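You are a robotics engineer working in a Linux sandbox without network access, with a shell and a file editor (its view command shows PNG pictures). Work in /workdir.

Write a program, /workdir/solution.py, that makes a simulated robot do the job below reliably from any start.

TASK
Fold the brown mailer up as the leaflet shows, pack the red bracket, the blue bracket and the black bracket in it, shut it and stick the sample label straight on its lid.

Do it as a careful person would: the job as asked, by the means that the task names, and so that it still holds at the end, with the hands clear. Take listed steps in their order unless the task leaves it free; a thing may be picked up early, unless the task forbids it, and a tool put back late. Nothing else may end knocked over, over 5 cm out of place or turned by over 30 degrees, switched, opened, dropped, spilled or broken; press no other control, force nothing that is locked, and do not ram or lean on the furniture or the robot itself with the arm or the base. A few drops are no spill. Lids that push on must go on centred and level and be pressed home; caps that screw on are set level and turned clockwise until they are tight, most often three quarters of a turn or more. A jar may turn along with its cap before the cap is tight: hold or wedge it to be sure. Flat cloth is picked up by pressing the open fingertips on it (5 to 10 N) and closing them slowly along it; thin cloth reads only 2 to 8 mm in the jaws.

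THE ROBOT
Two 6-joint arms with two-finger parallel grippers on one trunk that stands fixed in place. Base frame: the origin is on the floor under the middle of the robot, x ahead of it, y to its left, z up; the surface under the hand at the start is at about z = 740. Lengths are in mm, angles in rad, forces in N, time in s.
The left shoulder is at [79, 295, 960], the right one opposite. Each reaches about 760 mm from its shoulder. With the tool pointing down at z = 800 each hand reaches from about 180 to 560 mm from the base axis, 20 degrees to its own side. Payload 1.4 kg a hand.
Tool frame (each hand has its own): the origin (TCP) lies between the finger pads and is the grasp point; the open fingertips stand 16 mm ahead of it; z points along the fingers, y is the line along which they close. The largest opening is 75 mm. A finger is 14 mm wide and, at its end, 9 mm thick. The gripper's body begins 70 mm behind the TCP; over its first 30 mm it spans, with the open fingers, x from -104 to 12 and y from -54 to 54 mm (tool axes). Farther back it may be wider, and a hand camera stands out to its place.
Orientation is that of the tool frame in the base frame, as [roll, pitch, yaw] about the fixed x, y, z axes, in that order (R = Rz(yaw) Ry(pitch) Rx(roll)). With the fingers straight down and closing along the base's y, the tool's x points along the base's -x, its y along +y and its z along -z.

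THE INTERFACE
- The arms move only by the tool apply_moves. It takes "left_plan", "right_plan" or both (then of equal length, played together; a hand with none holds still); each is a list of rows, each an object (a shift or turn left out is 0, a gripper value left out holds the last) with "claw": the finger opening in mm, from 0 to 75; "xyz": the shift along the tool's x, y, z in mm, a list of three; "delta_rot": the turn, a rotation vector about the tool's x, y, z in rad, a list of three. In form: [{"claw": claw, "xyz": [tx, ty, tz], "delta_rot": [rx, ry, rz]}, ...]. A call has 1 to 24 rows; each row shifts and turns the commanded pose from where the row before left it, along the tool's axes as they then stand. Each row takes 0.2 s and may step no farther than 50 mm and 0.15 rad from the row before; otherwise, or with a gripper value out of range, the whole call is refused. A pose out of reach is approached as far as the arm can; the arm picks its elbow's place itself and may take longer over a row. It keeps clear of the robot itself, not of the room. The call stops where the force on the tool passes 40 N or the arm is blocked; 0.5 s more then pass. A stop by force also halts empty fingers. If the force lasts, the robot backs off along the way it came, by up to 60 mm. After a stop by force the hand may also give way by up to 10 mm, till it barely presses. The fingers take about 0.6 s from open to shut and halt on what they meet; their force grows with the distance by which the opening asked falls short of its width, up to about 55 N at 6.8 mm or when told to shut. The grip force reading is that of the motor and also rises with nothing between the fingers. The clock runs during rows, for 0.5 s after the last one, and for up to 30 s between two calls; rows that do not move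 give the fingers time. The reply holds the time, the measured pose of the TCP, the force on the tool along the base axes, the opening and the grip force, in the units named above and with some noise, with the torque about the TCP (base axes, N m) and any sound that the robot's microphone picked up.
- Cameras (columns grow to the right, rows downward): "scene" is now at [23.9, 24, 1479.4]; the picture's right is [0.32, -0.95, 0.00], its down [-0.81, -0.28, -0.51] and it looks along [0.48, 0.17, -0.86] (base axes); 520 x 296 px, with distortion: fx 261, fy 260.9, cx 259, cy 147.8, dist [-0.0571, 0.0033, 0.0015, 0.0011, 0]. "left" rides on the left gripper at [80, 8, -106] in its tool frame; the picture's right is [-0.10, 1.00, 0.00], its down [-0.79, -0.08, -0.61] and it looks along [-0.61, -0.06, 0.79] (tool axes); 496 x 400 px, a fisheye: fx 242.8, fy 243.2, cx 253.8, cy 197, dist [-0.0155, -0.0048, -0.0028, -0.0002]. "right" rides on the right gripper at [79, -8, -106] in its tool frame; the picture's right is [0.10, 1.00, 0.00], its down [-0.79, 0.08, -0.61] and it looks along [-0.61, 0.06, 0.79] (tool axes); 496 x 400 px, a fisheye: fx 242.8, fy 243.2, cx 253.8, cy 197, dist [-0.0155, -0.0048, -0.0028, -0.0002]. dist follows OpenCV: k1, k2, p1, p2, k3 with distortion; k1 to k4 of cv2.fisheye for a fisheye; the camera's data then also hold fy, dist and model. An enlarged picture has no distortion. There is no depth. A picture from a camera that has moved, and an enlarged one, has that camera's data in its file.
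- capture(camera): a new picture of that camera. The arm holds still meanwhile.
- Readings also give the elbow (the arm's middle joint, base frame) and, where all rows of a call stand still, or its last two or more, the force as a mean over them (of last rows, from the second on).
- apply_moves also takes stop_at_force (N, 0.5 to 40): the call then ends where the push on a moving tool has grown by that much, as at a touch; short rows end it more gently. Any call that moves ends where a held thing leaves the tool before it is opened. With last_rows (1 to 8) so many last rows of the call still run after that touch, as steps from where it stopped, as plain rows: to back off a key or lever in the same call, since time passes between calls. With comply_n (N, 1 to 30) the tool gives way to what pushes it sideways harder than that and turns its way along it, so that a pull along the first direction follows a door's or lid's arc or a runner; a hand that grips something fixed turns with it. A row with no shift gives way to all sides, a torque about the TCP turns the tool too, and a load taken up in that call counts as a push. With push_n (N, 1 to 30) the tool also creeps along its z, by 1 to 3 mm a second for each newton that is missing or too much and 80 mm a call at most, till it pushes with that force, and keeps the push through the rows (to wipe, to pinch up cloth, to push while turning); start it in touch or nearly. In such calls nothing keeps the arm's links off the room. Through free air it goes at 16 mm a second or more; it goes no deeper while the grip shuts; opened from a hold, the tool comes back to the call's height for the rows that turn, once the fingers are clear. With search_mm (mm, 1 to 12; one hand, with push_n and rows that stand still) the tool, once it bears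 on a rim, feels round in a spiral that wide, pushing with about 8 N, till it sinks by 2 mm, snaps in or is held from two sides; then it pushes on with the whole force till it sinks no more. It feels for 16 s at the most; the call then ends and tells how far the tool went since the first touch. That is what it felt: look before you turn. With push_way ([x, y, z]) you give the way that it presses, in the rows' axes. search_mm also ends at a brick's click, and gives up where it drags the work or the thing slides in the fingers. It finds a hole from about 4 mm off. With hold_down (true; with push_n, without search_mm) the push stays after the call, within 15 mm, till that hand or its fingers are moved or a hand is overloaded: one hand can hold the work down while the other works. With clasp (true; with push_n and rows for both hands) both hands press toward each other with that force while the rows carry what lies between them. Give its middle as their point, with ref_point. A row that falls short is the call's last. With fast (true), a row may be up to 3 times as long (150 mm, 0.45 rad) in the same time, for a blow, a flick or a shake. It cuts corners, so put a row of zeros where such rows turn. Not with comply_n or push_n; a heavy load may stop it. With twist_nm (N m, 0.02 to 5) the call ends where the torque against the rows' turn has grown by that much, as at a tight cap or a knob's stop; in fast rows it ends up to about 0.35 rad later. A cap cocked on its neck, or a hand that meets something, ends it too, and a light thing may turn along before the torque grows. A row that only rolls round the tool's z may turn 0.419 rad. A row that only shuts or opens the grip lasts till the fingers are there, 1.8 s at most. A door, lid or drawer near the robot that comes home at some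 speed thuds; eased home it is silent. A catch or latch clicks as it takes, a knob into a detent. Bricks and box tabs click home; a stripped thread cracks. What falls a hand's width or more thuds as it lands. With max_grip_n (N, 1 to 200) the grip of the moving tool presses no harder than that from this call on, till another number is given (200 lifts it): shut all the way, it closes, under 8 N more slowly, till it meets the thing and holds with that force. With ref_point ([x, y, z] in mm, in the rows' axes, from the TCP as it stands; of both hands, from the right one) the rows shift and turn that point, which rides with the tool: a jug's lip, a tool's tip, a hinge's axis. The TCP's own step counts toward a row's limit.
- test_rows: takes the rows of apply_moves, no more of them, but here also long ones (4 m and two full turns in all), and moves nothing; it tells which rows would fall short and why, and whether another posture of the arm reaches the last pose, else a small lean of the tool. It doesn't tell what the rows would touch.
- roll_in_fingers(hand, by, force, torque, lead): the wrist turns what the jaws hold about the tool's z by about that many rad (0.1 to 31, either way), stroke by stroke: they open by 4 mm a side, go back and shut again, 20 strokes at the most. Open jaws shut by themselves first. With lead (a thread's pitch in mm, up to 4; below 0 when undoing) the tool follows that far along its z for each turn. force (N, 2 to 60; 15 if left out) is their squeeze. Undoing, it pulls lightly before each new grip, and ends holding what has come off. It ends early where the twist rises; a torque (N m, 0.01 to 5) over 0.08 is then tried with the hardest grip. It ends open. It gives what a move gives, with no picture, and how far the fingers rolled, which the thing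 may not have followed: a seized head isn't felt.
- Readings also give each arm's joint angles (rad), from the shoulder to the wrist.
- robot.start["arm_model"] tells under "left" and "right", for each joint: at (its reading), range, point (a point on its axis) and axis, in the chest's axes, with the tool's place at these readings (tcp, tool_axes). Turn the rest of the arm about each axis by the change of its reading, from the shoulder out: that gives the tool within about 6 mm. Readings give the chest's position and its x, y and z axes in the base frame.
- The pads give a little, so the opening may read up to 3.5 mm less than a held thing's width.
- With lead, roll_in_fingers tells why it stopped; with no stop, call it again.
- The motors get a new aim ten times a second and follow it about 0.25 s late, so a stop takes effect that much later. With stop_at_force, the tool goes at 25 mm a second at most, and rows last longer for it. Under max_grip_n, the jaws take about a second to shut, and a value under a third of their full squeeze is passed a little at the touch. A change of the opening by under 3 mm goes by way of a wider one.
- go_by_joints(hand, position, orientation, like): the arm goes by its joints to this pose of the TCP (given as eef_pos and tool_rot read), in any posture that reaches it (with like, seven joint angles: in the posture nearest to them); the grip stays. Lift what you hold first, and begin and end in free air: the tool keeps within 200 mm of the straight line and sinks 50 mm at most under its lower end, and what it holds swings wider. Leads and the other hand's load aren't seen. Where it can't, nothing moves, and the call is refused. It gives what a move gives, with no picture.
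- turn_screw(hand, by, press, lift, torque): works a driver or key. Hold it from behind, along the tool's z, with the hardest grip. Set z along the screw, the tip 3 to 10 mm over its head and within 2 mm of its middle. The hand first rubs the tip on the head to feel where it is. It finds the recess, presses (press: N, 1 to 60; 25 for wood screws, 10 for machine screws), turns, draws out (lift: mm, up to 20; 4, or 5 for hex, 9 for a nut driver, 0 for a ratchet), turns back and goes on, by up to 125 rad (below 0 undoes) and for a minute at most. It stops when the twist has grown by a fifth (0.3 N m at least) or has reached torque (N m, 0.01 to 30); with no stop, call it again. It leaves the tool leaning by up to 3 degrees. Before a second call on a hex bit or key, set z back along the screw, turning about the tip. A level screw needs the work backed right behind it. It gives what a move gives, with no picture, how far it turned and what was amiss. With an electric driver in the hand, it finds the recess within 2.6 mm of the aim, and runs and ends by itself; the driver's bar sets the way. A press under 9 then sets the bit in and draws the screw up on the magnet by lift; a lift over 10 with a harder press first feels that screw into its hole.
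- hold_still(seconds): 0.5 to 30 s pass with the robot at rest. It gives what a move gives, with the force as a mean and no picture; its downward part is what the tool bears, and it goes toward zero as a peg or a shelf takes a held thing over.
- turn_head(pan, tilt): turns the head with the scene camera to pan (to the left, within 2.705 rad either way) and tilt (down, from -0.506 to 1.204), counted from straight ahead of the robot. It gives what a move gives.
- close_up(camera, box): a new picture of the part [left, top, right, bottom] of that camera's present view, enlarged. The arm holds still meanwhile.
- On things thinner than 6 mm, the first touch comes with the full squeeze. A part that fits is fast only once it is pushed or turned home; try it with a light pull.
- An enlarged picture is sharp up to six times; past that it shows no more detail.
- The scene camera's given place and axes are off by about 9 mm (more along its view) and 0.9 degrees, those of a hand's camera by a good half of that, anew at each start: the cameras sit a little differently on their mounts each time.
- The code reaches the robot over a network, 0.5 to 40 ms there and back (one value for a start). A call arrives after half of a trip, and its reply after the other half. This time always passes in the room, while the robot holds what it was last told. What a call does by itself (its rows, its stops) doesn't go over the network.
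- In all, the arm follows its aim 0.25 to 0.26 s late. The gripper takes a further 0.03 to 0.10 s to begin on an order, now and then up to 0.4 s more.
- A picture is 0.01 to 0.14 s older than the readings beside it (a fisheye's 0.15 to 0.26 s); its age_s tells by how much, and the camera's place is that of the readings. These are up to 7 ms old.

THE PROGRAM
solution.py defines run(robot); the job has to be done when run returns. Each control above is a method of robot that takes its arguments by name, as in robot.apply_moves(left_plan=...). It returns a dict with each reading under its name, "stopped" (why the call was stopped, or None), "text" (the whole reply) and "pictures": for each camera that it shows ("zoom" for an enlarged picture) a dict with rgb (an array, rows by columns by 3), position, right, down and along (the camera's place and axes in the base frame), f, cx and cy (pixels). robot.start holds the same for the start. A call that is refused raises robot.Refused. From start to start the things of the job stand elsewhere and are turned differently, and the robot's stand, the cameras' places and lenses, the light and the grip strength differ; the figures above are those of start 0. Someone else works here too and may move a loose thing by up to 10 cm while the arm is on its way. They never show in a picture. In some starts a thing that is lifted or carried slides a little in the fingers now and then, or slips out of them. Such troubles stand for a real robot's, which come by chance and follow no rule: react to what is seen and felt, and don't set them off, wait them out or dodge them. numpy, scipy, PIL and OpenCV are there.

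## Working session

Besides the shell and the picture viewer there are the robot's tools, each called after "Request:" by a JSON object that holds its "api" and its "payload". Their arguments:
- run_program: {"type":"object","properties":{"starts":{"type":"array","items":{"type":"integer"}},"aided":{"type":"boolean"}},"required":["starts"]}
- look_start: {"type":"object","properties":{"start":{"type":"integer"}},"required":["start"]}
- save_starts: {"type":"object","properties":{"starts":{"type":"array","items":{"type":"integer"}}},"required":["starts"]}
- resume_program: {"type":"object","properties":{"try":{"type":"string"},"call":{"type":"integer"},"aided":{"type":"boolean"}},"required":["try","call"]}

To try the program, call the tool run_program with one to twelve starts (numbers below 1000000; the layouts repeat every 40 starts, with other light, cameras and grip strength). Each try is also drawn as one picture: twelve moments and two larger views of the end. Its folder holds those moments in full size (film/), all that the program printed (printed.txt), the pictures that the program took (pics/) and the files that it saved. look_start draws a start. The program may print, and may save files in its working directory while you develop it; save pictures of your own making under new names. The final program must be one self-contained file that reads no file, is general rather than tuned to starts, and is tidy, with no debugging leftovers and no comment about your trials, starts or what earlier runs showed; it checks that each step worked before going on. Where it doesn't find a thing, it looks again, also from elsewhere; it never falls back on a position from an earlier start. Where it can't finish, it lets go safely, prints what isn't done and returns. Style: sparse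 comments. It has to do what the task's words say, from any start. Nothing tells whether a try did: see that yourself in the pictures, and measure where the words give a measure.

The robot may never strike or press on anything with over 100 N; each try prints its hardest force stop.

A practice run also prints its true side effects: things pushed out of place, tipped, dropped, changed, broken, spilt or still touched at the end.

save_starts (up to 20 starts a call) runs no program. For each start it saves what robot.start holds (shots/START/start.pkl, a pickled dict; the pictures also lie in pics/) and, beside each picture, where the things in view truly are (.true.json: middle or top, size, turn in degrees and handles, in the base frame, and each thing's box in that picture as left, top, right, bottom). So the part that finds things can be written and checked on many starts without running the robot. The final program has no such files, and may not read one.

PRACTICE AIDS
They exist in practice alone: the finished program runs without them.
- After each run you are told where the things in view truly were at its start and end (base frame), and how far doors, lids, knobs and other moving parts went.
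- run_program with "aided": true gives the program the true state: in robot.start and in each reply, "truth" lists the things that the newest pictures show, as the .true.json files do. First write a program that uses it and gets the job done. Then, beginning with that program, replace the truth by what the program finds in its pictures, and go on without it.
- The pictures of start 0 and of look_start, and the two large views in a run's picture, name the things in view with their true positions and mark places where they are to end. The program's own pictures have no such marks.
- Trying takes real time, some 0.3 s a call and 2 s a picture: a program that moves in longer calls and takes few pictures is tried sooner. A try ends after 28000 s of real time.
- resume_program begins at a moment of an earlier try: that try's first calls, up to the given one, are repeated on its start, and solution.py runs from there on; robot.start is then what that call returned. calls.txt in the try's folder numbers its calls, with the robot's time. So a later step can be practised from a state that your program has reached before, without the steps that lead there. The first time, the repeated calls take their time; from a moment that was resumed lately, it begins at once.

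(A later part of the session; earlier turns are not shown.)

```bash
cd /workdir && sed -n 400,700p src/j_job.py; cat src/i_watch.py
```

```text
        self.expect({name: 82})
        self.observe(side)

    def curl(self, side):
        legs = self.approach(lambda: [curling(self.box, side)]).legs
        self.rig.go(side, legs[1:-3], 5)
        self.rig.wait(5)
        self.rig.go(side, legs[-3:], 10, rest=0)
        self.expect({side + " outer": 3, side + " top": 45, side + " inner": 14})
        self.observe(side)

    def lift(self, side):
        legs = self.approach(lambda: [lifting(self.box, side)]).legs
        self.take(side, legs[1], "inner wall")
        self.rig.go(side, legs[2:-2], 5)
        self.rig.wait(6)
        self.rig.go(side, legs[-2], 8, rest=0)
        self.drop(side, 40, 45)
        self.expect({side + " outer": 40, side + " top": 26, side + " inner": 6})
        self.observe(side)

    def roll(self, side):
        rig, legs = self.rig, self.approach(lambda: [rolling(self.box, side)]).legs
        self.enter(side, legs[1])
        self.expect({side + " outer": 90, side + " top": 78, side + " inner": 100}, 40)
        for leg in legs[2:len(ROLL)]:
            rig.go(side, leg, 5)
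        for leg in legs[len(ROLL):-len(LEAVE)] * 4:
            if self.home(side):
                break
            rig.go(side, leg, 5)
        rig.go(side, legs[-len(LEAVE):], 8, rest=0)
        self.observe(side)

    def seat(self, side):
        legs = self.approach(lambda: [seating(self.box, side)]).legs
        self.rig.go(side, legs[1:3], 4, rest=5)
        self.rig.go(side, legs[3:], 8, rest=0)

    def home(self, side):
        """Whether both tabs of the side in hand have been heard to click into their slots."""
        self.tabs[side] += self.rig.clicks
        self.rig.clicks = 0
        return self.tabs[side] >= 2

    def rolled(self, side):
        return self.box.angles[side + " outer"] > 80 and self.box.angles[side + " inner"] > 85

    def close_side(self):
        sides = [side for side in SIDES if side not in self.locked]
        side = next((side for side in sides if self.rolled(side)), None)
        try:
            if side is None:
                side = self.make_room(lambda box: side_work(box, sides),
                                      [side_work(self.box, [side]) for side in sides] if len(sides) > 1 else ())
                self.fold_side(side)
            for _ in range(2):
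                if self.rolled(side) and not self.home(side):
                    self.seat(side)
        finally:
            if side and self.home(side):
                self.locked.append(side)
                self.box = locked(self.box, side)

    def fold_side(self, side):
        self.pin(lambda: side_pin(self.box, other(side)), self.postures(rolling(self.box, side)), 17)
        for name in EARS[side] * 2:
            if self.box.angles[name] < 65:
                self.tuck_ear(side, name)
        if min(self.box.angles[name] for name in EARS[side]) < 55:
            raise Failed("an ear doesn't stay in")
        for _ in range(2):
            if sum(self.box.angles[name] for name in flap(side)) < 40:
                self.curl(side)
        if self.box.angles[side + " outer"] < 22:
            self.lift(side)
        self.roll(side)
        self.unpin(other(side))

    # ------------------------------------------------------------ the brackets

    def carry(self, colour, ends, hands=HANDS):
        """Moves a bracket to one of the poses that ends() gives."""
        def make():
            return [moving(hand, colour, self.brackets[colour], ends(), self.box.raised(), **manner)
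                    for hand in hands for manner in MANNERS]

        rig, ways = self.rig, self.approach(make, look=lambda hand: self.spot(colour, hand, "scene"))
        hand, legs = ways.hand, ways.legs
        self.take(hand, legs[1], colour + " bracket")
        rig.go(hand, legs[2][0], 12)
        self.travel(hand, legs[3][0], 0, ways.but)
        if rig[hand].width < 1:
            raise Failed("the %s bracket has slipped out of the fingers" % colour)
        rig.go(hand, legs[4][0], 8)
        held = rig[hand].width > 1
        rig.grip(hand, max(26, rig[hand].width + 12))
        rig.go(hand, legs[5][0], 12, rest=0)
        if not held:
            raise Failed("the %s bracket has slipped out of the fingers" % colour)
        return hand, ways.ends[ways.way]

    def shelve(self, colour):
        """Sets a bracket aside to the right, within easy reach."""
        spots = np.array([flat(x, y, rad(yaw)) for x in range(260, 521, 20) for y in range(-420, -59, 20) for yaw in (-90, -50)])
        corners = spread(spots, cuboid((-12, 12), (-33, 33), [30]))
        free = np.min([self.bench.distance(corners, but=[colour]), corners[..., 0].min(1) - self.bench.front + 20,
                       np.linalg.norm(spots[:, None, :3, 3] - self.box.cloud()[::5], axis=-1).min(1) - 40], 0)
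        worth = np.minimum(free, 45) - spots[:, 1, 3] / 8 - np.abs(spots[:, 0, 3] - 380) / 12 - 99 * (free < 22)
        spots = spots[np.argsort(-worth)[:6]]
        hand, pose = self.carry(colour, lambda: np.r_[spots, spots @ flat(0, 0, np.pi, 0)])
        self.place_bracket(colour, pose)
        self.park(hand)

    def pack(self):
        if not self.packed:
            self.make_room(packing_work, [flap_work(self.box)])
        colour = min(self.brackets, key=lambda c: self.brackets[c][0, 3])
        x = SLOTS[len(self.packed)]
        try:
            self.carry(colour, lambda: slots(self.box, x))
        except Cramped:
            self.withdraw()
            return self.shelve(colour)
        self.packed.append(colour)
        self.place_bracket(colour, None)

    # ------------------------------------------------------------ the lid

    def bend(self, hand, name):
        legs = self.approach(lambda: [bending(self.box, hand, name)]).legs
        self.take(hand, legs[1], name)
        self.rig.go(hand, legs[2:6 if name == "tuck" else 5], 5, 0.08, 3)
        if name == "tuck":
            self.rig.wait(4)
        self.rig.go(hand, legs[6 if name == "tuck" else 5:-2], 5, 0.08, 0)
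        self.drop(hand, 30, 50)
        self.expect({name: 53 if name == "tuck" else 35})
        self.observe(hand)

    def fold_wing(self, hand):
        """Ends with the wing pinched against the lid."""
        rig, name, holder = self.rig, hand + " wing", other(hand)
        if self.box.angles[name] < 20:
            self.bend(hand, name)
        legs = self.approach(lambda: [folding(self.box, hand)]).legs
        hold = rig[holder].aim
        self.enter(hand, legs[1])
        rig.move(5, 0.1, 1, **{hand: legs[2:-1], holder: [(hold, 0, -leg[2]) for leg in legs[2:-1]]})
        rig.move(3, 0.1, 2, **{hand: legs[-1], holder: hold})
        rig.wait(6)
        self.expect({name: 170 if rig[hand].width < 12 else 100}, 8)

    def let_go(self, hand):
        arm = self.rig[hand]
        self.rig.go(hand, (shifted(arm.aim, self.box.frame("lid")[:3, 2] * 22), 62), 5, rest=0)
        self.rig.go(hand, backed(arm.aim, 70), 10, rest=0)
        self.expect({hand + " wing": 103})

    def fold_flaps(self):
        rig, holder = self.rig, self.make_room(flap_work, [shutting_work(self.box), self.label_work()])
        worker = other(holder)
        legs = self.approach(lambda: [holding(self.box, holder)], self.postures(folding(self.box, worker))).legs
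        self.take(holder, legs[1], "lid")
        self.fold_wing(worker)
        self.drop(holder, 30, 70)
        if self.box.angles["tuck"] < 40:
            self.bend(holder, "tuck")
        self.fold_wing(holder)
        self.let_go(worker)
        self.park(worker)
        legs = self.choose([tipping(self.box, holder, rig[holder].aim[None])]).legs
        poses = np.array([leg[0] for leg in legs[:4]])
        count = int(np.cumprod(leeway(rig[holder], self.bench, poses, 6) > 0).sum())
        if count > 2:
            rig.go(holder, legs[1:count], 5, rest=2)
            rig.wait(4)
            rig.go(holder, legs[count][0] if count == 4 else legs[1][0], 5, rest=0)
            self.expect({"lid": 25 if count == 4 else 15})
        self.let_go(holder)

    def shut(self):
        rig, hand = self.rig, self.make_room(lambda box: shutting_work(box), [self.label_work()])
        stop = other(hand)
        legs = self.approach(lambda: [backing(self.box, stop)], self.postures(shutting(self.box, hand))).legs
        pose, ahead = legs[1][0], -self.box.pose[:3, 1]
        self.enter(stop, shifted(pose, Z * 4 - ahead * 4))
        pose = shifted(pose, ahead * 9)
        rig.go(stop, [shifted(pose, Z * 3), pose, (pose, 0, -12 * Z)], 4)
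        self.box = self.box.moved(shifted(self.box.pose, ahead * 5))
        legs = self.approach(lambda: [shutting(self.box, hand)]).legs
        for leg in legs[1:7]:
            rig.go(hand, leg, 5)
        for leg in legs[7:10]:
            rig.go(hand, leg, 3, rest=2)
        rig.go(hand, [legs[9][0], *legs[10:14]], 5, rest=2)
        rig.wait(5)
        rig.go(hand, legs[14:], 8, rest=0)
        self.box = closed(self.box)
        self.expect({"lid": 97}, 40)
        rig.go(stop, [pose, shifted(pose, Z * 5 - ahead * 15), backed(shifted(pose, Z * 5 - ahead * 15), 40)], 8, rest=0)

    # ------------------------------------------------------------ the label

    def label_work(self):
        box, bench, work = closed(self.box), self.bench.without(*self.brackets), {}
        for hand in HANDS:
            ways = labelling(box.moved(flat(0, 2000, 0)), hand, self.label)
            if ways.rooms(self.rig[hand], bench, None, ways.steps[:4]).max() > 2:
                good = ways.rooms(self.rig[hand], bench, None, ways.steps[:4]) > 2
                ways = labelling(box, hand, self.label)
                ways.steps = [(poses[good], *more) for poses, *more in ways.steps[4:]]
                work[hand] = [box], [ways, dabbing(other(hand), label_place(box), [(0, 24), (0, -24)])]
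        return work or shutting_work(self.box)

    def stick(self):
        rig = self.rig
        ways = self.approach(lambda: [labelling(self.box, hand, self.label) for hand in HANDS],
                             look=lambda hand: self.spot_label(hand, "scene"))
        hand, legs, place = ways.hand, ways.legs, ways.places[ways.way]
        helper = other(hand)
        self.enter(hand, legs[1])
        rig.go(hand, legs[1])
        rig.grip(hand, 0, 2)
        rig.go(hand, legs[2:4], 5)
        self.travel(hand, legs[4][0], 0, ways.but, True)
        rig.go(hand, legs[5], 5, rest=2)
        fingers = at(rig[hand].pose, hand_points(14))
        dab = self.approach(lambda: [dabbing(helper, place, [(0, 24)], fingers)], look=lambda _: None).legs
        rig.go(helper, [dab[1], (dab[1][0], 0, -6 * Z)], 5, rest=2)
        rig.go(hand, legs[6], 3, rest=2)
        rig.go(hand, legs[7:9], 4, rest=2)
        rig.go(hand, legs[9], 12, rest=0)
        self.park(hand)
        rig.go(helper, [dab[1][0], dab[0]], rest=0)
        spots = [(0, 6), (0, -12), (0, -30), (-20, -30), (20, -30), (20, 28), (-20, 28)]
        legs = self.approach(lambda: [dabbing(helper, place, spots)], look=lambda _: None).legs
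        for above, (pose, _, _) in zip(legs[::2], legs[1::2]):
            rig.go(helper, [above, pose, (pose, 0, -5 * Z)], 8, rest=2)
            rig.go(helper, [pose, above], 8, rest=0)
        self.labelled = True

    # ------------------------------------------------------------ the whole

    def pending(self):
        """The next thing to do, in words, and the step that does it."""
        angles = self.box.angles
        if not self.locked and max(angles[name] for names in EARS.values() for name in names) < 40:
            if angles["front"] < 42:
                return "raise the front wall", self.lift_front
            if angles["front"] < 79:
                return "set the front wall upright", self.set_front
            if angles["back"] < 79:
                return "set the back wall upright", self.set_back
        if len(self.locked) < 2:
            return "close the sides", self.close_side
        if self.brackets:
            return "pack the brackets", self.pack
        if angles["lid"] < 90:
            if min(angles["left wing"], angles["right wing"]) < 84 or angles["tuck"] < 35:
                return "fold the wings and the tuck", self.fold_flaps
            return "shut the lid", self.shut
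        if not self.labelled:
            return "stick the label on", self.stick
        return None, None

    def work(self):
        tries = {}
        while True:
            what, step = self.pending()
            tries[what] = tries.get(what, 0) + 1
            if what is None:
                return
            if tries[what] > 8:
                raise Failed("couldn't " + what)
            try:
                step()
                self.park(*HANDS)
            except (Failed, self.rig.robot.Refused) as trouble:
                print("While trying to %s: %s" % (what, trouble))
                if isinstance(trouble, Cramped):
                    self.shunned.append(self.box.pose)
                self.doubt = dict.fromkeys(self.box.angles, 25)
                self.withdraw()
            self.observe()


# ---------------------------------------------------------------- keeping track of things

def finger_solids(arm):
    return [at(arm.pose, (block.corners + Y * arm.width / 2) * (1, s, 1)) for block in FINGER for s in (1, -1)]


def arm_solids(arm):
    """Convex pieces that together cover an arm."""
    joints = [at(link, p) for link, p in zip(arm.links(arm.q), arm.points)]
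    ball = unit(vec(*[p for p in product((-1, 0, 1), repeat=3) if any(p)]))
    centres = balls(arm, arm.pose)[LINKS]
    limbs = [np.r_[a + ball * 50, b + ball * 45] for a, b in zip(joints[1:3], joints[2:4])]
    return (finger_solids(arm) + [at(arm.pose, block.corners) for block in BODY] + limbs
            + [c + ball * (r + 3) for c, r in zip(centres, RADII[LINKS]) if np.isfinite(c).all()])


class Watch:
    """What is known of the things on the bench."""

    def __init__(self, robot):
        self.rig = Rig(robot)
        self.bench, self.box, self.label = Bench(), None, None
        self.brackets, self.doubt = {}, {}

    def look(self, camera, points=None, pad=8):
        """A view, and the parts of the robot that stand in it."""
        view = self.rig.look(camera, None if points is None or camera != "scene" else zoom_box(self.rig, points, pad))
        view.robot = [solid for hand, arm in self.rig.arms.items()
                      for solid in (finger_solids(arm) if hand == camera else arm_solids(arm))]
        return view

    def expect(self, angles, doubt=20):
        self.box = self.box.bent(angles)
        self.doubt.update(dict.fromkeys(angles, doubt))

    def place_bracket(self, colour, pose):
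        self.bench = self.bench.without(colour)
        self.brackets.pop(colour, None)
        if pose is not None:
            self.brackets[colour] = pose
            self.bench.put(colour, pose, (-12, 12), (-33, 33), (0, 36))

    def place_label(self, pose):
        self.label = pose
        self.bench.put("feeder", pose, *FEEDER)
        self.bench.put("label", pose, (-32, 32), (-42, 40), (-8, 8))

    def sight_bracket(self, colour, camera, near=None):
        view = self.look(camera, None if near is None else near + cuboid((-130, 130), (-130, 130), [0]), 0)
        return find_bracket(view, colour, view.robot + self.bench.solids("tray", "fixtures", "feeder"), near)

    def spot(self, colour, *cameras):
        """Finds a bracket anew: from the cameras given, else anywhere with the head's."""
        for camera in cameras:
            pose = self.sight_bracket(colour, camera, self.brackets[colour][:3, 3])
            if pose is not None:
                return self.place_bracket(colour, pose)
        rough = self.sight_bracket(colour, "scene")
        if rough is None:
            raise Failed("the %s bracket isn't to be seen" % colour)
        pose = self.sight_bracket(colour, "scene", rough[:3, 3])
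        self.place_bracket(colour, rough if pose is None else pose)

    def sight_label(self, camera, near=None):
        view = self.look(camera, None if near is None else near + cuboid((-130, 130), (-130, 130), [0]), 0)
        found = [on_feeder(view, pose) for pose in find_label(view, near=near)]
        return next((pose for pose in found if pose is not None), None)

    def spot_label(self, *cameras):
        for camera in cameras:
            pose = self.sight_label(camera, self.label[:3, 3])
            if pose is not None:
                return self.place_label(pose)
        rough = self.sight_label("scene")
        if rough is None:
            raise Failed("the label isn't to be seen on its feeder")
        pose = self.sight_label("scene", rough[:3, 3])
        self.place_label(rough if pose is None else pose)

    def views(self, hand):
        return [self.look(camera, self.box.cloud()) for camera in ("scene", *([hand] if hand else HANDS))]

    def observe(self, hand=None):
        pass
```

```bash
cd /workdir && cat src/d_see.py src/e_cal.py src/h_find.py
```

```text
OUTLINE = both([
    (0, -103.3), (5.5, -104.8), (9.5, -108.8), (11, -114.3), (90.2, -114.3), (90.2, -112.5), (117.5, -110.8),
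    (142, -96.8), (142, -64), (138, -60), (142, -58.2), (151.4, -58.2), (151.4, -53.9), (213.8, -50.8),
    (213.8, -41), (216, -39.5), (216, -20), (213.8, -18.5), (213.8, 18.5), (216, 20), (216, 39.5), (213.8, 41),
    (213.8, 50.8), (151.4, 53.9), (151.4, 58.2), (142, 58.2), (138, 60), (142, 64), (142, 96.8), (117.5, 110.8),
    (90.2, 112.5), (90.2, 114.5), (92.3, 119.2), (102.6, 125.6), (114.7, 138.7), (130.8, 164.3), (130.8, 201.2),
    (82.6, 217.6), (82.6, 224.6), (77.1, 224.6), (77.1, 253), (76.1, 260.7), (72.2, 268.4), (64.7, 274.5),
    (54.5, 277)])


def edge_points(poly, step=5.0, shortest=7.0):
    """Points along a counter-clockwise outline, and the outward normals there."""
    points, normals = [], []
    for a, b in zip(poly, np.roll(poly, -1, 0)):
        length = np.linalg.norm(b - a)
        if length >= shortest:
            t = (b - a) / length
            count = max(1, int(length / step))
            for s in 2 + (length - 4) * (np.arange(count) + 0.5) / count:
                points.append([*(a + t * s), 0])
                normals.append([t[1], -t[0], 0])
    return np.array(points), np.array(normals)


# ---------------------------------------------------------------- seeing

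class View:
    """A picture, its camera's believed pose, and how like card or bench each pixel is."""

    def __init__(self, pic, cam, tone):
        self.pic, self.cam = pic, cam
        f = np.log(pic["rgb"].astype(np.float32) + 4)
        self.red = f[..., 0] - f[..., 1] - tone[0]
        self.blue = f[..., 2] - f[..., 1] - tone[1]
        self.light = pic["rgb"].mean(-1, dtype=np.float32) / tone[2]
        self.card = (self.red - 1.5 * self.blue) / 0.5
        self.green = 1 - (self.red + 0.583 * self.blue) / 0.292
        self.white = (self.light > 1.2) & (self.card < 0.6) & (self.green < 0.6)
        self.bluish = (self.blue > 0.42) & (self.red < 0)
        self.black = (self.light < 0.3) & (self.red < 0.7) & ~self.bluish

    def px(self, points):
        return project(self.pic, self.cam, points)


def bench_tone(pic):
    rgb = cv2.blur(pic["rgb"].astype(np.float32), (3, 3))
    f = np.log(rgb + 4)
    u, v = f[..., 0] - f[..., 1], f[..., 2] - f[..., 1]
    ok = (rgb[..., 1] > 70) & (u < -0.08) & (u > -0.6) & (v < 0) & (v > -0.45) & (u + v < -0.24)
    return np.median(u[ok]), np.median(v[ok]), np.median(rgb[ok].mean(-1))


def plan_grid(z, cell, xs=(100, 900), ys=(-600, 700)):
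    gx, gy = np.meshgrid(np.arange(*xs, cell), np.arange(*ys, cell), indexing="ij")
    return np.stack([gx, gy, np.full(gx.shape, z)], -1)


def find_blank(view):
    """Rough pose of the flat blank in a scene view, and how well it fits (0 to 1)."""
    cell, half = 4.0, 62
    grid = plan_grid(TABLE + CARD, cell)
    uv = view.px(grid)
    light = np.nan_to_num(sample(view.light, uv))
    card = np.nan_to_num(sample(view.card, uv))
    is_card = (card > 0.55) & (card < 1.7) & (light > 0.55)
    is_bench = (np.nan_to_num(sample(view.green, uv)) > 0.55) & (light > 0.5)
    vote = is_card.astype(np.float32) - is_bench
    middle, best = vec(0, 70), (-np.inf,)
    for yaw in rad(np.arange(0, 360, 3)):
        poly = (OUTLINE - middle) @ rot(Z * yaw)[:2, :2].T / cell + half
        inside = cv2.fillPoly(np.zeros((2 * half + 1,) * 2, np.uint8), [np.rint(poly[:, ::-1]).astype(np.int32)], 1)
        ring = cv2.dilate(inside, np.ones((9, 9), np.uint8)) - inside
        kernel = inside.astype(np.float32) - ring
        score = cv2.filter2D(vote, -1, kernel, borderType=cv2.BORDER_CONSTANT) / np.abs(kernel).sum()
        k = np.unravel_index(score.argmax(), score.shape)
        if score[k] > best[0]:
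            best = score[k], grid[k], yaw
    score, p, yaw = best
    return flat(p[0], p[1], yaw) @ frame(p=(0, -middle[1], 0)), score


def card_edges(view, uv, normal, reach):
    """How far along each normal the card gives way to the bench, or nan."""
    s = np.arange(-reach - 3, reach + 3.1, 0.5)
    line = uv[:, None] + s[:, None] * normal[:, None]
    red, card = sample(view.red, line), sample(view.card, line)
    green, light = sample(view.green, line), sample(view.light, line)
    inner, outer = slice(0, -13), slice(13, None)
    middle = (red[:, inner] + red[:, outer]) / 2
    here, ahead = red[:, 6:-7], red[:, 7:-6]
    ok = ((here > middle) & (ahead <= middle) & (card[:, inner] > 0.6) & (green[:, outer] > 0.6)
          & (light[:, inner] > 0.45) & (light[:, outer] > 0.45))
    where = np.where(ok, s[6:-7] + 0.5 * (here - middle) / np.maximum(here - ahead, 1e-6), np.inf)
    found = where[np.arange(len(uv)), np.abs(where).argmin(1)]
    return np.where(np.isfinite(found), found, np.nan)


def image_normals(view, cam, points, tangents, outward):
    uv = project(view.pic, cam, points)
    t = unit(project(view.pic, cam, points + tangents) - uv + 1e-9)
    n = np.c_[t[:, 1], -t[:, 0]]
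    return uv, n * np.sign(((project(view.pic, cam, points + outward) - uv) * n).sum(1))[:, None]


def sight_blank(view, blank, reaches=(24, 14, 7, 4, 3)):
    """Matches the flat blank's outline: its points, their outward normals, their pixels and the normals there."""
    points, outward = edge_points(OUTLINE)
    start = inv(blank) @ view.cam
    facing = ((start[:3, 3] - points) * outward).sum(1) > 0
    points[:, 2] = np.where(facing, MID, CARD)
    x = np.zeros(6)
    for reach in reaches:
        uv, n = image_normals(view, start @ nudge(x), points, np.cross(Z, outward), outward)
        d = card_edges(view, uv, n, reach)
        ok = np.isfinite(d)
        if ok.sum() < 60:
            return None
        seen = uv[ok] + n[ok] * d[ok, None]

        def misfit(x):
            off = ((project(view.pic, start @ nudge(x), points[ok]) - seen) * n[ok]).sum(1)
            return np.r_[off, x[:3] / 40, x[3:] / 0.2]

        fit = least_squares(misfit, x, loss="soft_l1", f_scale=reach / 8, x_scale=[1, 1, 1, .004, .004, .004])
        x = fit.x
    if np.median(np.abs(fit.fun)) > 0.9:
        return None
    return {"points": points[ok], "seen": seen, "normal": n[ok], "cam": start @ nudge(x), "pic": view.pic}


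def find_tip(pic, light, guess):
    """The topmost point of the dark finger near a guessed pixel."""
    u0, v0 = int(guess[0]) - 24, int(guess[1]) - 24
    patch = cv2.resize(light[v0:v0 + 64, u0:u0 + 48], None, fx=4, fy=4, interpolation=cv2.INTER_CUBIC)
    level = (np.percentile(patch, 8) + np.median(patch[:64])) / 2
    _, parts = cv2.connectedComponents((patch < level).astype(np.uint8))
    roots = parts[-1][parts[-1] > 0]
    if not len(roots):
        return None
    v, u = np.nonzero(parts == np.bincount(roots).argmax())
    top = v <= v.min() + 4
    if v.min() == 0 or np.ptp(u[top]) > 28:
        return None
    return vec(u0 + (u[top].mean() + 0.5) / 4 - 0.5, v0 + v.min() / 4 - 0.5)


# ---------------------------------------------------------------- calibration against the flat blank

TIPS = np.array([[6.2, -39.0, 16.0], [6.2, 39.0, 16.0]])
EYE_SPREAD = vec(4, 4, 8, .008, .008, .008, .01, 1, 1)


def survey_poses(arm, eye, bench, blank, count):
    """Well spread postures from which the hand's camera sees the blank."""
    target = at(blank, (0, 50, 0))
    bearing = np.arctan2(*(target - arm.points[0])[1::-1])
    found = []
    for roll in rad(np.arange(-100, 101, 25)):
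        for pitch in rad([-10, 10, 30, 50]):
            for lean in rad([-25, 0, 25]):
                for aside in (-0.25, 0.25):
                    r = rot(Z * bearing) @ rot(-Y * pitch) @ rot(X * lean) @ rot(Z * roll) @ DOWN
                    ray = r @ eye.nominal[:3, :3] @ unit([aside, -0.3, 1])
                    if ray[2] > -0.55:
                        continue
                    place = target + ray * 265 / ray[2] - r @ eye.nominal[:3, 3]
                    pose = frame(r, place)
                    wrist = at(pose, (-44, 0, -150))
                    if not (880 < place[2] < 1000 and -60 < arm.side * wrist[1] + 150 < 540 and place[0] < 560):
                        continue
                    q = arm.solve(pose)
                    if arm.margin(q) > 0.12 and bench.distance(at(pose, hand_points(75))[None])[0] > 45 \
                            and leeway(arm, bench, pose[None], 75)[0] > 12:
                        found.append((pose, q))
    chosen = []
    while found and len(chosen) < count:
        apart = [min([np.linalg.norm((q - c) * [2, 1.5, 1.5, 1.5, 1.5, 0.7]) for _, c in chosen], default=-abs(q[5]))
                 for _, q in found]
        chosen.append(found.pop(int(np.argmax(apart))))
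    return [pose for pose, q in sorted(chosen, key=lambda c: c[1][5])]


def adjust(rig, placings):
    """Fits joints, cameras and the blank's poses to all sights. placings: [(rough blank pose, sights)]."""
    spread, index = [], {}

    def add(key, values):
        index[key] = slice(len(spread), len(spread) + len(values))
        spread.extend(values)

    terms = []
    for name in rig.eyes:
        add(name, EYE_SPREAD * (1.5 if name == "scene" else 1))
        add((name, "edge"), [0.7])
    for hand in HANDS:
        add((hand, "joints"), [.015, .008, .008, .03, .035, .04, 4, 4, 3, .01, .015])

    def edge_term(k, blank, sight, key):
        name = sight["camera"]
        eye = rig.eyes[name]
        sag = None if name == "scene" else rig[name].sag(sight["q"])

        def term(x):
            if name == "scene":
                base = camera_pose(sight["pic"])
            else:
                base = rig[name].truly(sight["q"] + x[index[key]], x[index[name, "joints"]], sag) @ eye.nominal
            error, (dx, dy, dyaw) = x[index[name]], x[index[k]]
            uv = project(eye.corrected(sight["pic"], error), base @ nudge(error),
                         at(blank @ flat(dx, dy, dyaw, 0), sight["points"]))
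            return (((uv - sight["seen"]) * sight["normal"]).sum(1) + x[index[name, "edge"]]) / 0.6

        return term, [name, (name, "edge"), k] + ([] if name == "scene" else [(name, "joints"), key])

    def tip_term(hand, tip, seen):
        eye = rig.eyes[hand]

        def term(x):
            error = x[index[hand]]
            return (project(eye.corrected(eye.pic, error), eye.nominal @ nudge(error), tip) - seen) / 0.5

        return term, [hand]

    for k, (blank, sights) in enumerate(placings):
        add(k, [50, 50, 0.2])
        for j, sight in enumerate(sights):
            if sight["camera"] != "scene":
                add((k, j), [0.001] * 3 + [0.0015] * 3)
            terms.append(edge_term(k, blank, sight, (k, j)))
    for hand in HANDS:
        terms += [tip_term(hand, tip, seen) for tip, seen in zip(TIPS, rig.eyes[hand].tips) if seen is not None]

    spread = np.array(spread)
    x, basis = np.zeros(len(spread)), np.diag(spread) * 1e-5
    for tolerance in (np.inf, np.inf, 8, 4, 2, 1, 1, 1):
        normal, pull = np.eye(len(x)), x / spread
        for term, keys in terms:
            cols = np.concatenate([np.arange(len(x))[index[key]] for key in keys])
            r = term(x)
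            jac = np.array([term(x + basis[c]) - r for c in cols]) / 1e-5
            weighted = jac / (1 + (r / (tolerance * (1 if len(keys) > 1 else 3))) ** 2)
            normal[np.ix_(cols, cols)] += weighted @ jac.T
            pull[cols] += weighted @ r
        x = x - np.linalg.solve(normal, pull) * spread
    for name, eye in rig.eyes.items():
        eye.error = x[index[name]]
    for hand in HANDS:
        rig[hand].error = x[index[hand, "joints"]]
    misfit = max(np.median(np.abs(term(x))) for term, keys in terms if len(keys) > 1)
    return [blank @ flat(*x[index[k]], 0) for k, (blank, _) in enumerate(placings)], misfit


def zoom_box(rig, points, pad=6):
    """The part of the scene picture that holds these points."""
    eye = rig.eyes["scene"]
    uv = project(eye.corrected(eye.pic), camera_pose(eye.pic) @ nudge(eye.error), points)
    return np.r_[np.maximum(uv.min(0) - pad, 0), np.minimum(uv.max(0) + pad, (519, 295))]


def sight_from_head(rig, blank):
    view = rig.look("scene", zoom_box(rig, at(blank, np.c_[OUTLINE, 0 * OUTLINE[:, 0]]), 12))
    sight = sight_blank(view, blank)
    return [dict(sight, pic=view.raw, camera="scene")] if sight else []


# ---------------------------------------------------------------- finding the loose things and the clutter

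FEEDER_TOP = TABLE + 75
BRACKETS = ("red", "blue", "black")
BRACKET = [cuboid((-12, 12), (-22, 22), (0, 6)), cuboid((-4, 4), (-30, 30), (0, 30)),
           cuboid((-7, 7), (-33, -20), (28, 36)), cuboid((-7, 7), (20, 33), (28, 36))]
FEEDER = (-60, 60), (-18, 102), (-75, 2)


class Plan:
    """A view as it falls on a level plane."""

    def __init__(self, view, z, cell, xs=(150, 900), ys=(-600, 750)):
        self.view, self.z, self.cell = view, z, cell
        self.grid = plan_grid(z, cell, xs, ys)
        self.uv = view.px(self.grid)

    def of(self, mask):
        return np.nan_to_num(sample(mask.astype(np.float32), self.uv)) > 0.5

    def disc(self, size):
        return cv2.getStructuringElement(cv2.MORPH_ELLIPSE, (int(size / self.cell) | 1,) * 2)

    def blobs(self, mask, close=0, trim=0):
        """The points of each patch of a mask, with gaps closed and thin parts trimmed."""
        mask = cv2.morphologyEx(mask.astype(np.uint8), cv2.MORPH_CLOSE, self.disc(close))
        count, parts = cv2.connectedComponents(cv2.morphologyEx(mask, cv2.MORPH_OPEN, self.disc(trim)))
        return [self.grid[parts == k] for k in range(1, count)]

    def area(self, points):
        return len(points) * self.cell ** 2

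    def shadow(self, solids):
        """The cells that convex solids hide from the camera."""
        eye, mask = self.view.cam[:3, 3], np.zeros(self.grid.shape[:2], np.uint8)
        for corners in solids:
            cast = eye + (corners - eye) * ((eye[2] - self.z) / np.maximum(eye[2] - corners[:, 2:], 20))
            cells = (cast - self.grid[0, 0])[:, 1::-1] / self.cell
            cv2.fillConvexPoly(mask, cv2.convexHull(np.rint(cells * 8).astype(np.int32)), 1, shift=3)
        return mask > 0


def around(point, half):
    return [(p - half, p + half) for p in point[:2]]


def find_bench(view):
    """The bench's edges, and what stands along its back and to the right."""
    bench, plan = Bench(), Plan(view, TABLE, 4)
    green = plan.of((view.green > 0.55) & (view.green < 1.6) & (view.light > 0.55))
    xs, ys = plan.grid[:, 0, 0], plan.grid[0, :, 1]
    bench.front = xs[np.argmax(green[:, np.abs(ys - 150) < 300].mean(1) > 0.3)] + 4
    left = ys[np.flatnonzero(green[(xs > bench.front) & (xs < bench.front + 450)].mean(0) > 0.25)[-1]]
    here, tall = np.eye(4), (600, 1600)
    bench.put("left wall", here, (-500, 1500), (left, 1500), tall)
    bench.put("back wall", here, (bench.front + 640, 1500), (-1500, 1500), tall)
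    band = (plan.grid[..., 0] > bench.front + 420) & (plan.grid[..., 0] < bench.front + 620) & (plan.grid[..., 1] < left)
    for k, foot in enumerate(plan.blobs(plan.of(view.white) & band, 130, 30)):
        if plan.area(foot) > 9000:
            x = foot[:, 0].min()
            y = foot[foot[:, 0] < x + 60, 1]
            bench.put("leaflet %d" % k, here, (x - 2, 1500), (y.min() - 10, y.max() + 5), (600, TABLE + 310))
    trays = [b for b in plan.blobs(plan.of(view.bluish), 0, 0) if plan.area(b) > 9000]
    if trays:
        (x0, y0, _), (x1, y1, _) = trays[0].min(0), trays[0].max(0)
        bench.put("tray", here, (x0 - 5, x1), (y0, y1 + 6), (600, TABLE + 42))
        bench.put("fixtures", here, (bench.front, x1 + 60), (-1500, y0 - 15), (600, TABLE + 70))
    return bench


def find_label(view, z=FEEDER_TOP, near=None):
    """Poses of the label-sized white patches at that height, their y along their length and away from the robot."""
    plan = Plan(view, z, 2.5) if near is None else Plan(view, z, 0.7, *around(near, 130))
    found = []
    for blob in plan.blobs(plan.of(view.white), 14, 22):
        (x, y), sides, angle = cv2.minAreaRect(blob[:, :2].astype(np.float32))
        misfit = np.abs(np.sort(sides) - (60, 80)).max()
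        if misfit < 12 and plan.area(blob) > 0.75 * np.prod(sides):
            yaw = wrap(rad(angle + 90 * (sides[0] > sides[1])) + np.pi / 2, np.pi) - np.pi / 2
            found.append((misfit, flat(x, y, yaw, z)))
    return [pose for _, pose in sorted(found, key=lambda f: f[0])]


def on_feeder(view, label):
    """The label's pose with its y toward the feeder, or None if it lies on none."""
    for pose in (label, label @ flat(0, 0, np.pi, 0)):
        top = sample(view.green, view.px(at(pose, cuboid((-42, -21, 0, 21, 42), (56, 70, 84), [0]))))
        light = sample(view.light, view.px(at(pose, cuboid((-42, 0, 42), (56, 84), [0]))))
        if np.nanmedian(top) < 0.5 and np.nanmedian(light) < 0.85:
            return pose
    return None


def axis_pose(points):
    middle = points.mean(0)
    along = np.linalg.eigh(np.cov(points[:, :2].T))[1][:, 1]
    return flat(*middle[:2], np.arctan2(along[1], along[0]) - np.pi / 2)


def find_bracket(view, colour, hidden, near=None, floor=TABLE):
    """A bracket's pose, or None. What is seen against the hidden solids doesn't count."""
    z = floor + 18
    plan = Plan(view, z, 2) if near is None else Plan(view, z, 1, *around(near, 170))
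    mask = {"red": (view.red > 0.9) & (view.blue > -0.25), "blue": view.bluish, "black": view.black}[colour]
    free = ~plan.shadow(hidden)
    ground = ((view.green if floor == TABLE else view.card) > 0.5) & (view.light > 0.3)
    ring = tipped(Z, np.arange(0, 360, 15))[:, 0] * (30, 50, 0)
    blobs = [b for b in plan.blobs(plan.of(mask) & free, 9, 5)
             if 600 < plan.area(b) < 5200 and np.ptp(b, axis=0).max() < 130
             and np.nan_to_num(sample(ground * 1.0, view.px(at(shifted(axis_pose(b), Z * (z - TABLE)), ring)))).mean() > 0.45]
    if not blobs:
        return None
    blob = max(blobs, key=len) if near is None else min(blobs, key=lambda b: np.linalg.norm(b.mean(0) - near) / len(b))
    seen = pose = axis_pose(blob)
    pose = shifted(pose, Z * (floor - TABLE))
    for _ in range(5):
        drawn = plan.grid[plan.shadow([at(pose, solid) for solid in BRACKET]) & free]
        if len(drawn) < 20:
            return None
        drawn = axis_pose(drawn)
        turn = 0.8 * wrap(yaw_of(seen) - yaw_of(drawn), np.pi)
        pose = shifted(pose @ flat(0, 0, turn, 0), seen[:3, 3] - drawn[:3, 3])
    return pose
```

```bash
cd /workdir && cat exp/off.py tr.sh tmp/v.py; ls runs | tail -30
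```

```text
import glob,base64,zlib,types,pickle,time
for _p in sorted(glob.glob('/workdir/src/[a-y]_*.py')): exec(open(_p).read())
np.set_printoptions(suppress=True,linewidth=200,precision=2)
LAY=pickle.load(open('/workdir/tmp/lay.pkl','rb')); EDGE=pickle.load(open('/workdir/tmp/edge.pkl','rb'))
def layout(n,brackets=False):
    rig=Rig(types.SimpleNamespace(start=pickle.load(open('/workdir/shots/%d/start.pkl'%n,'rb'))))
    L,E=LAY[n],EDGE[n]; P=lambda t,z=TABLE: flat(*t['centre'][:2],rad(t['yaw']),z)
    b=Bench(); b.front=E['front']; lab=P(L['sample label'],815)
    b.put('feeder',lab,(-60,60),(-18,102),(-75,2)); b.put('label',lab,(-32,32),(-42,40),(-8,8))
    t=E['tray']; b.put('tray',np.eye(4),t[:2],t[2:],(700,782))
    b.put('wall',np.eye(4),(0,1200),(t[3]+850,1500),(600,1600)); b.put('leaflet',np.eye(4),(b.front+425,1500),(-900,900),(600,1600))
    B={c:P(L[c+' bracket']) for c in ('red','blue','black')}
    if brackets:
        for c,p in B.items(): b.put(c,p,(-12,12),(-33,33),(0,36))
    return rig,b,Box(P(L['brown mailer'])),B,lab
def pz(T): return '(%3.0f %4.0f %4.0f)'%(*T[:2,3],np.degrees(yaw_of(T)))
exec(open('/workdir/exp/dev.py').read())
def load(p): return undump(open(p,'rb').read(),None)
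def sheet(ims,cols,scale=1,name='tmp/m.png'):
    h=max(i.shape[0] for i in ims); w=max(i.shape[1] for i in ims); o=np.zeros((h*-(-len(ims)//cols),w*cols,3),np.uint8)
    for k,i in enumerate(ims): o[k//cols*h:k//cols*h+i.shape[0],k%cols*w:k%cols*w+i.shape[1]]=i
    cv2.imwrite('/workdir/'+name,cv2.resize(o[...,::-1],None,fx=scale,fy=scale,interpolation=cv2.INTER_AREA))
def asview(g,pic,cam='scene'):
    e=g.eyes[cam]; v=View(e.corrected(pic),camera_pose(pic)@nudge(e.error),e.tone); v.raw=pic; v.camera=cam; return v
def why(rig,b,w,steps=None,top=3,mate=None):
    steps=steps or w.steps; arm=rig[w.hand]; out={}
    for poses,claw,cloud,touched,_ in steps:
        q=arm.solve(poses); bl=balls(arm,poses); hp=spread(poses,hand_points(claw))
        d={'reach':reach(arm,poses),'trunk':(trunk_gap(bl)-RADII).min(1),'own':elbow_room(poses,claw,cloud,touched)}
        for n in b.blocks:
            if n in w.but: continue
            o=Bench(); o.blocks={n:b.blocks[n]}; d[n]=np.minimum(o.distance(hp,4),np.nan_to_num(o.distance(np.nan_to_num(bl[:,LINKS]),RADII[LINKS]+4)))
        if mate is not None: d['mate']=apart(bl,mate)-22
        for k,v in d.items(): out[k]=np.minimum(out.get(k,99),np.nan_to_num(v,nan=-99))
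    tot=np.min(list(out.values()),0)
    print('   reachable',(out['reach']>0).sum(),'of',len(tot))
    for k in np.argsort(-tot)[:top]:
        p=steps[min(1,len(steps)-1)][0][k]
        print('   ',k,{n:int(v[k]) for n,v in out.items() if v[k]<10},'z',p[:3,2].round(2),'x',p[:3,0].round(2))
exec(open('/workdir/exp/aid.py').read().split('_look=Watch.look')[0])
def obs(run):
    out=[]
    with open('/workdir/runs/%s/obs.pkl'%run,'rb') as f:
        while True:
            try: out.append(pickle.load(f))
            except EOFError: return out
def mkview(d):
    pic=dict(d['pic'],rgb=cv2.imdecode(np.frombuffer(d['png'],np.uint8),1)[...,::-1].copy()); v=View(pic,d['cam'],d['tone']); v.robot=d['robot']; v.camera=d['camera']; v.truth=d['truth']; return v
awk -v a=$2 -v b=$3 '{n=substr($1,2)+0} n>=a && n<=b' runs/$1/trace.txt | sed 's/\[ */[/g; s/\. */ /g; s/ \]/]/g; s/-0\([] ]\)/0\1/g; s/ d0 t0//; s/  */ /g' | cut -c1-110
exec(open('/workdir/exp/off.py').read())
import sys
run=sys.argv[1]; cols=int(sys.argv[2]); scale=float(sys.argv[3]); ims=[]
O=obs(run)
for a in sys.argv[4:]:
    c,_,cams=a.partition(':')
    o=min(O,key=lambda o:abs(o['call']-int(c)))
    for d in o['views']:
        if not cams or d['camera'][0] in cams:
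            im=mkview(d).pic['rgb']; f=min(1,520/im.shape[1],400/im.shape[0]); im=cv2.resize(im,None,fx=f,fy=f,interpolation=cv2.INTER_AREA); cv2.putText(im,str(o['call']),(4,16),0,0.6,(255,0,0),2); ims.append(im)
sheet(ims,cols,scale)
108_start6
109_start6
110_start6
111_start6
112_start6
113_start6
114_start0
114_start1
114_start11
114_start19
114_start3
114_start39
115_start12
115_start2
115_start6
116_start12
117_start2
118_start12
119_start12
120_start2
121_start12
122_start2
123_start12
124_start38
124_start4
124_start6
125_start6
126_start38
126_start4
126_start6
```

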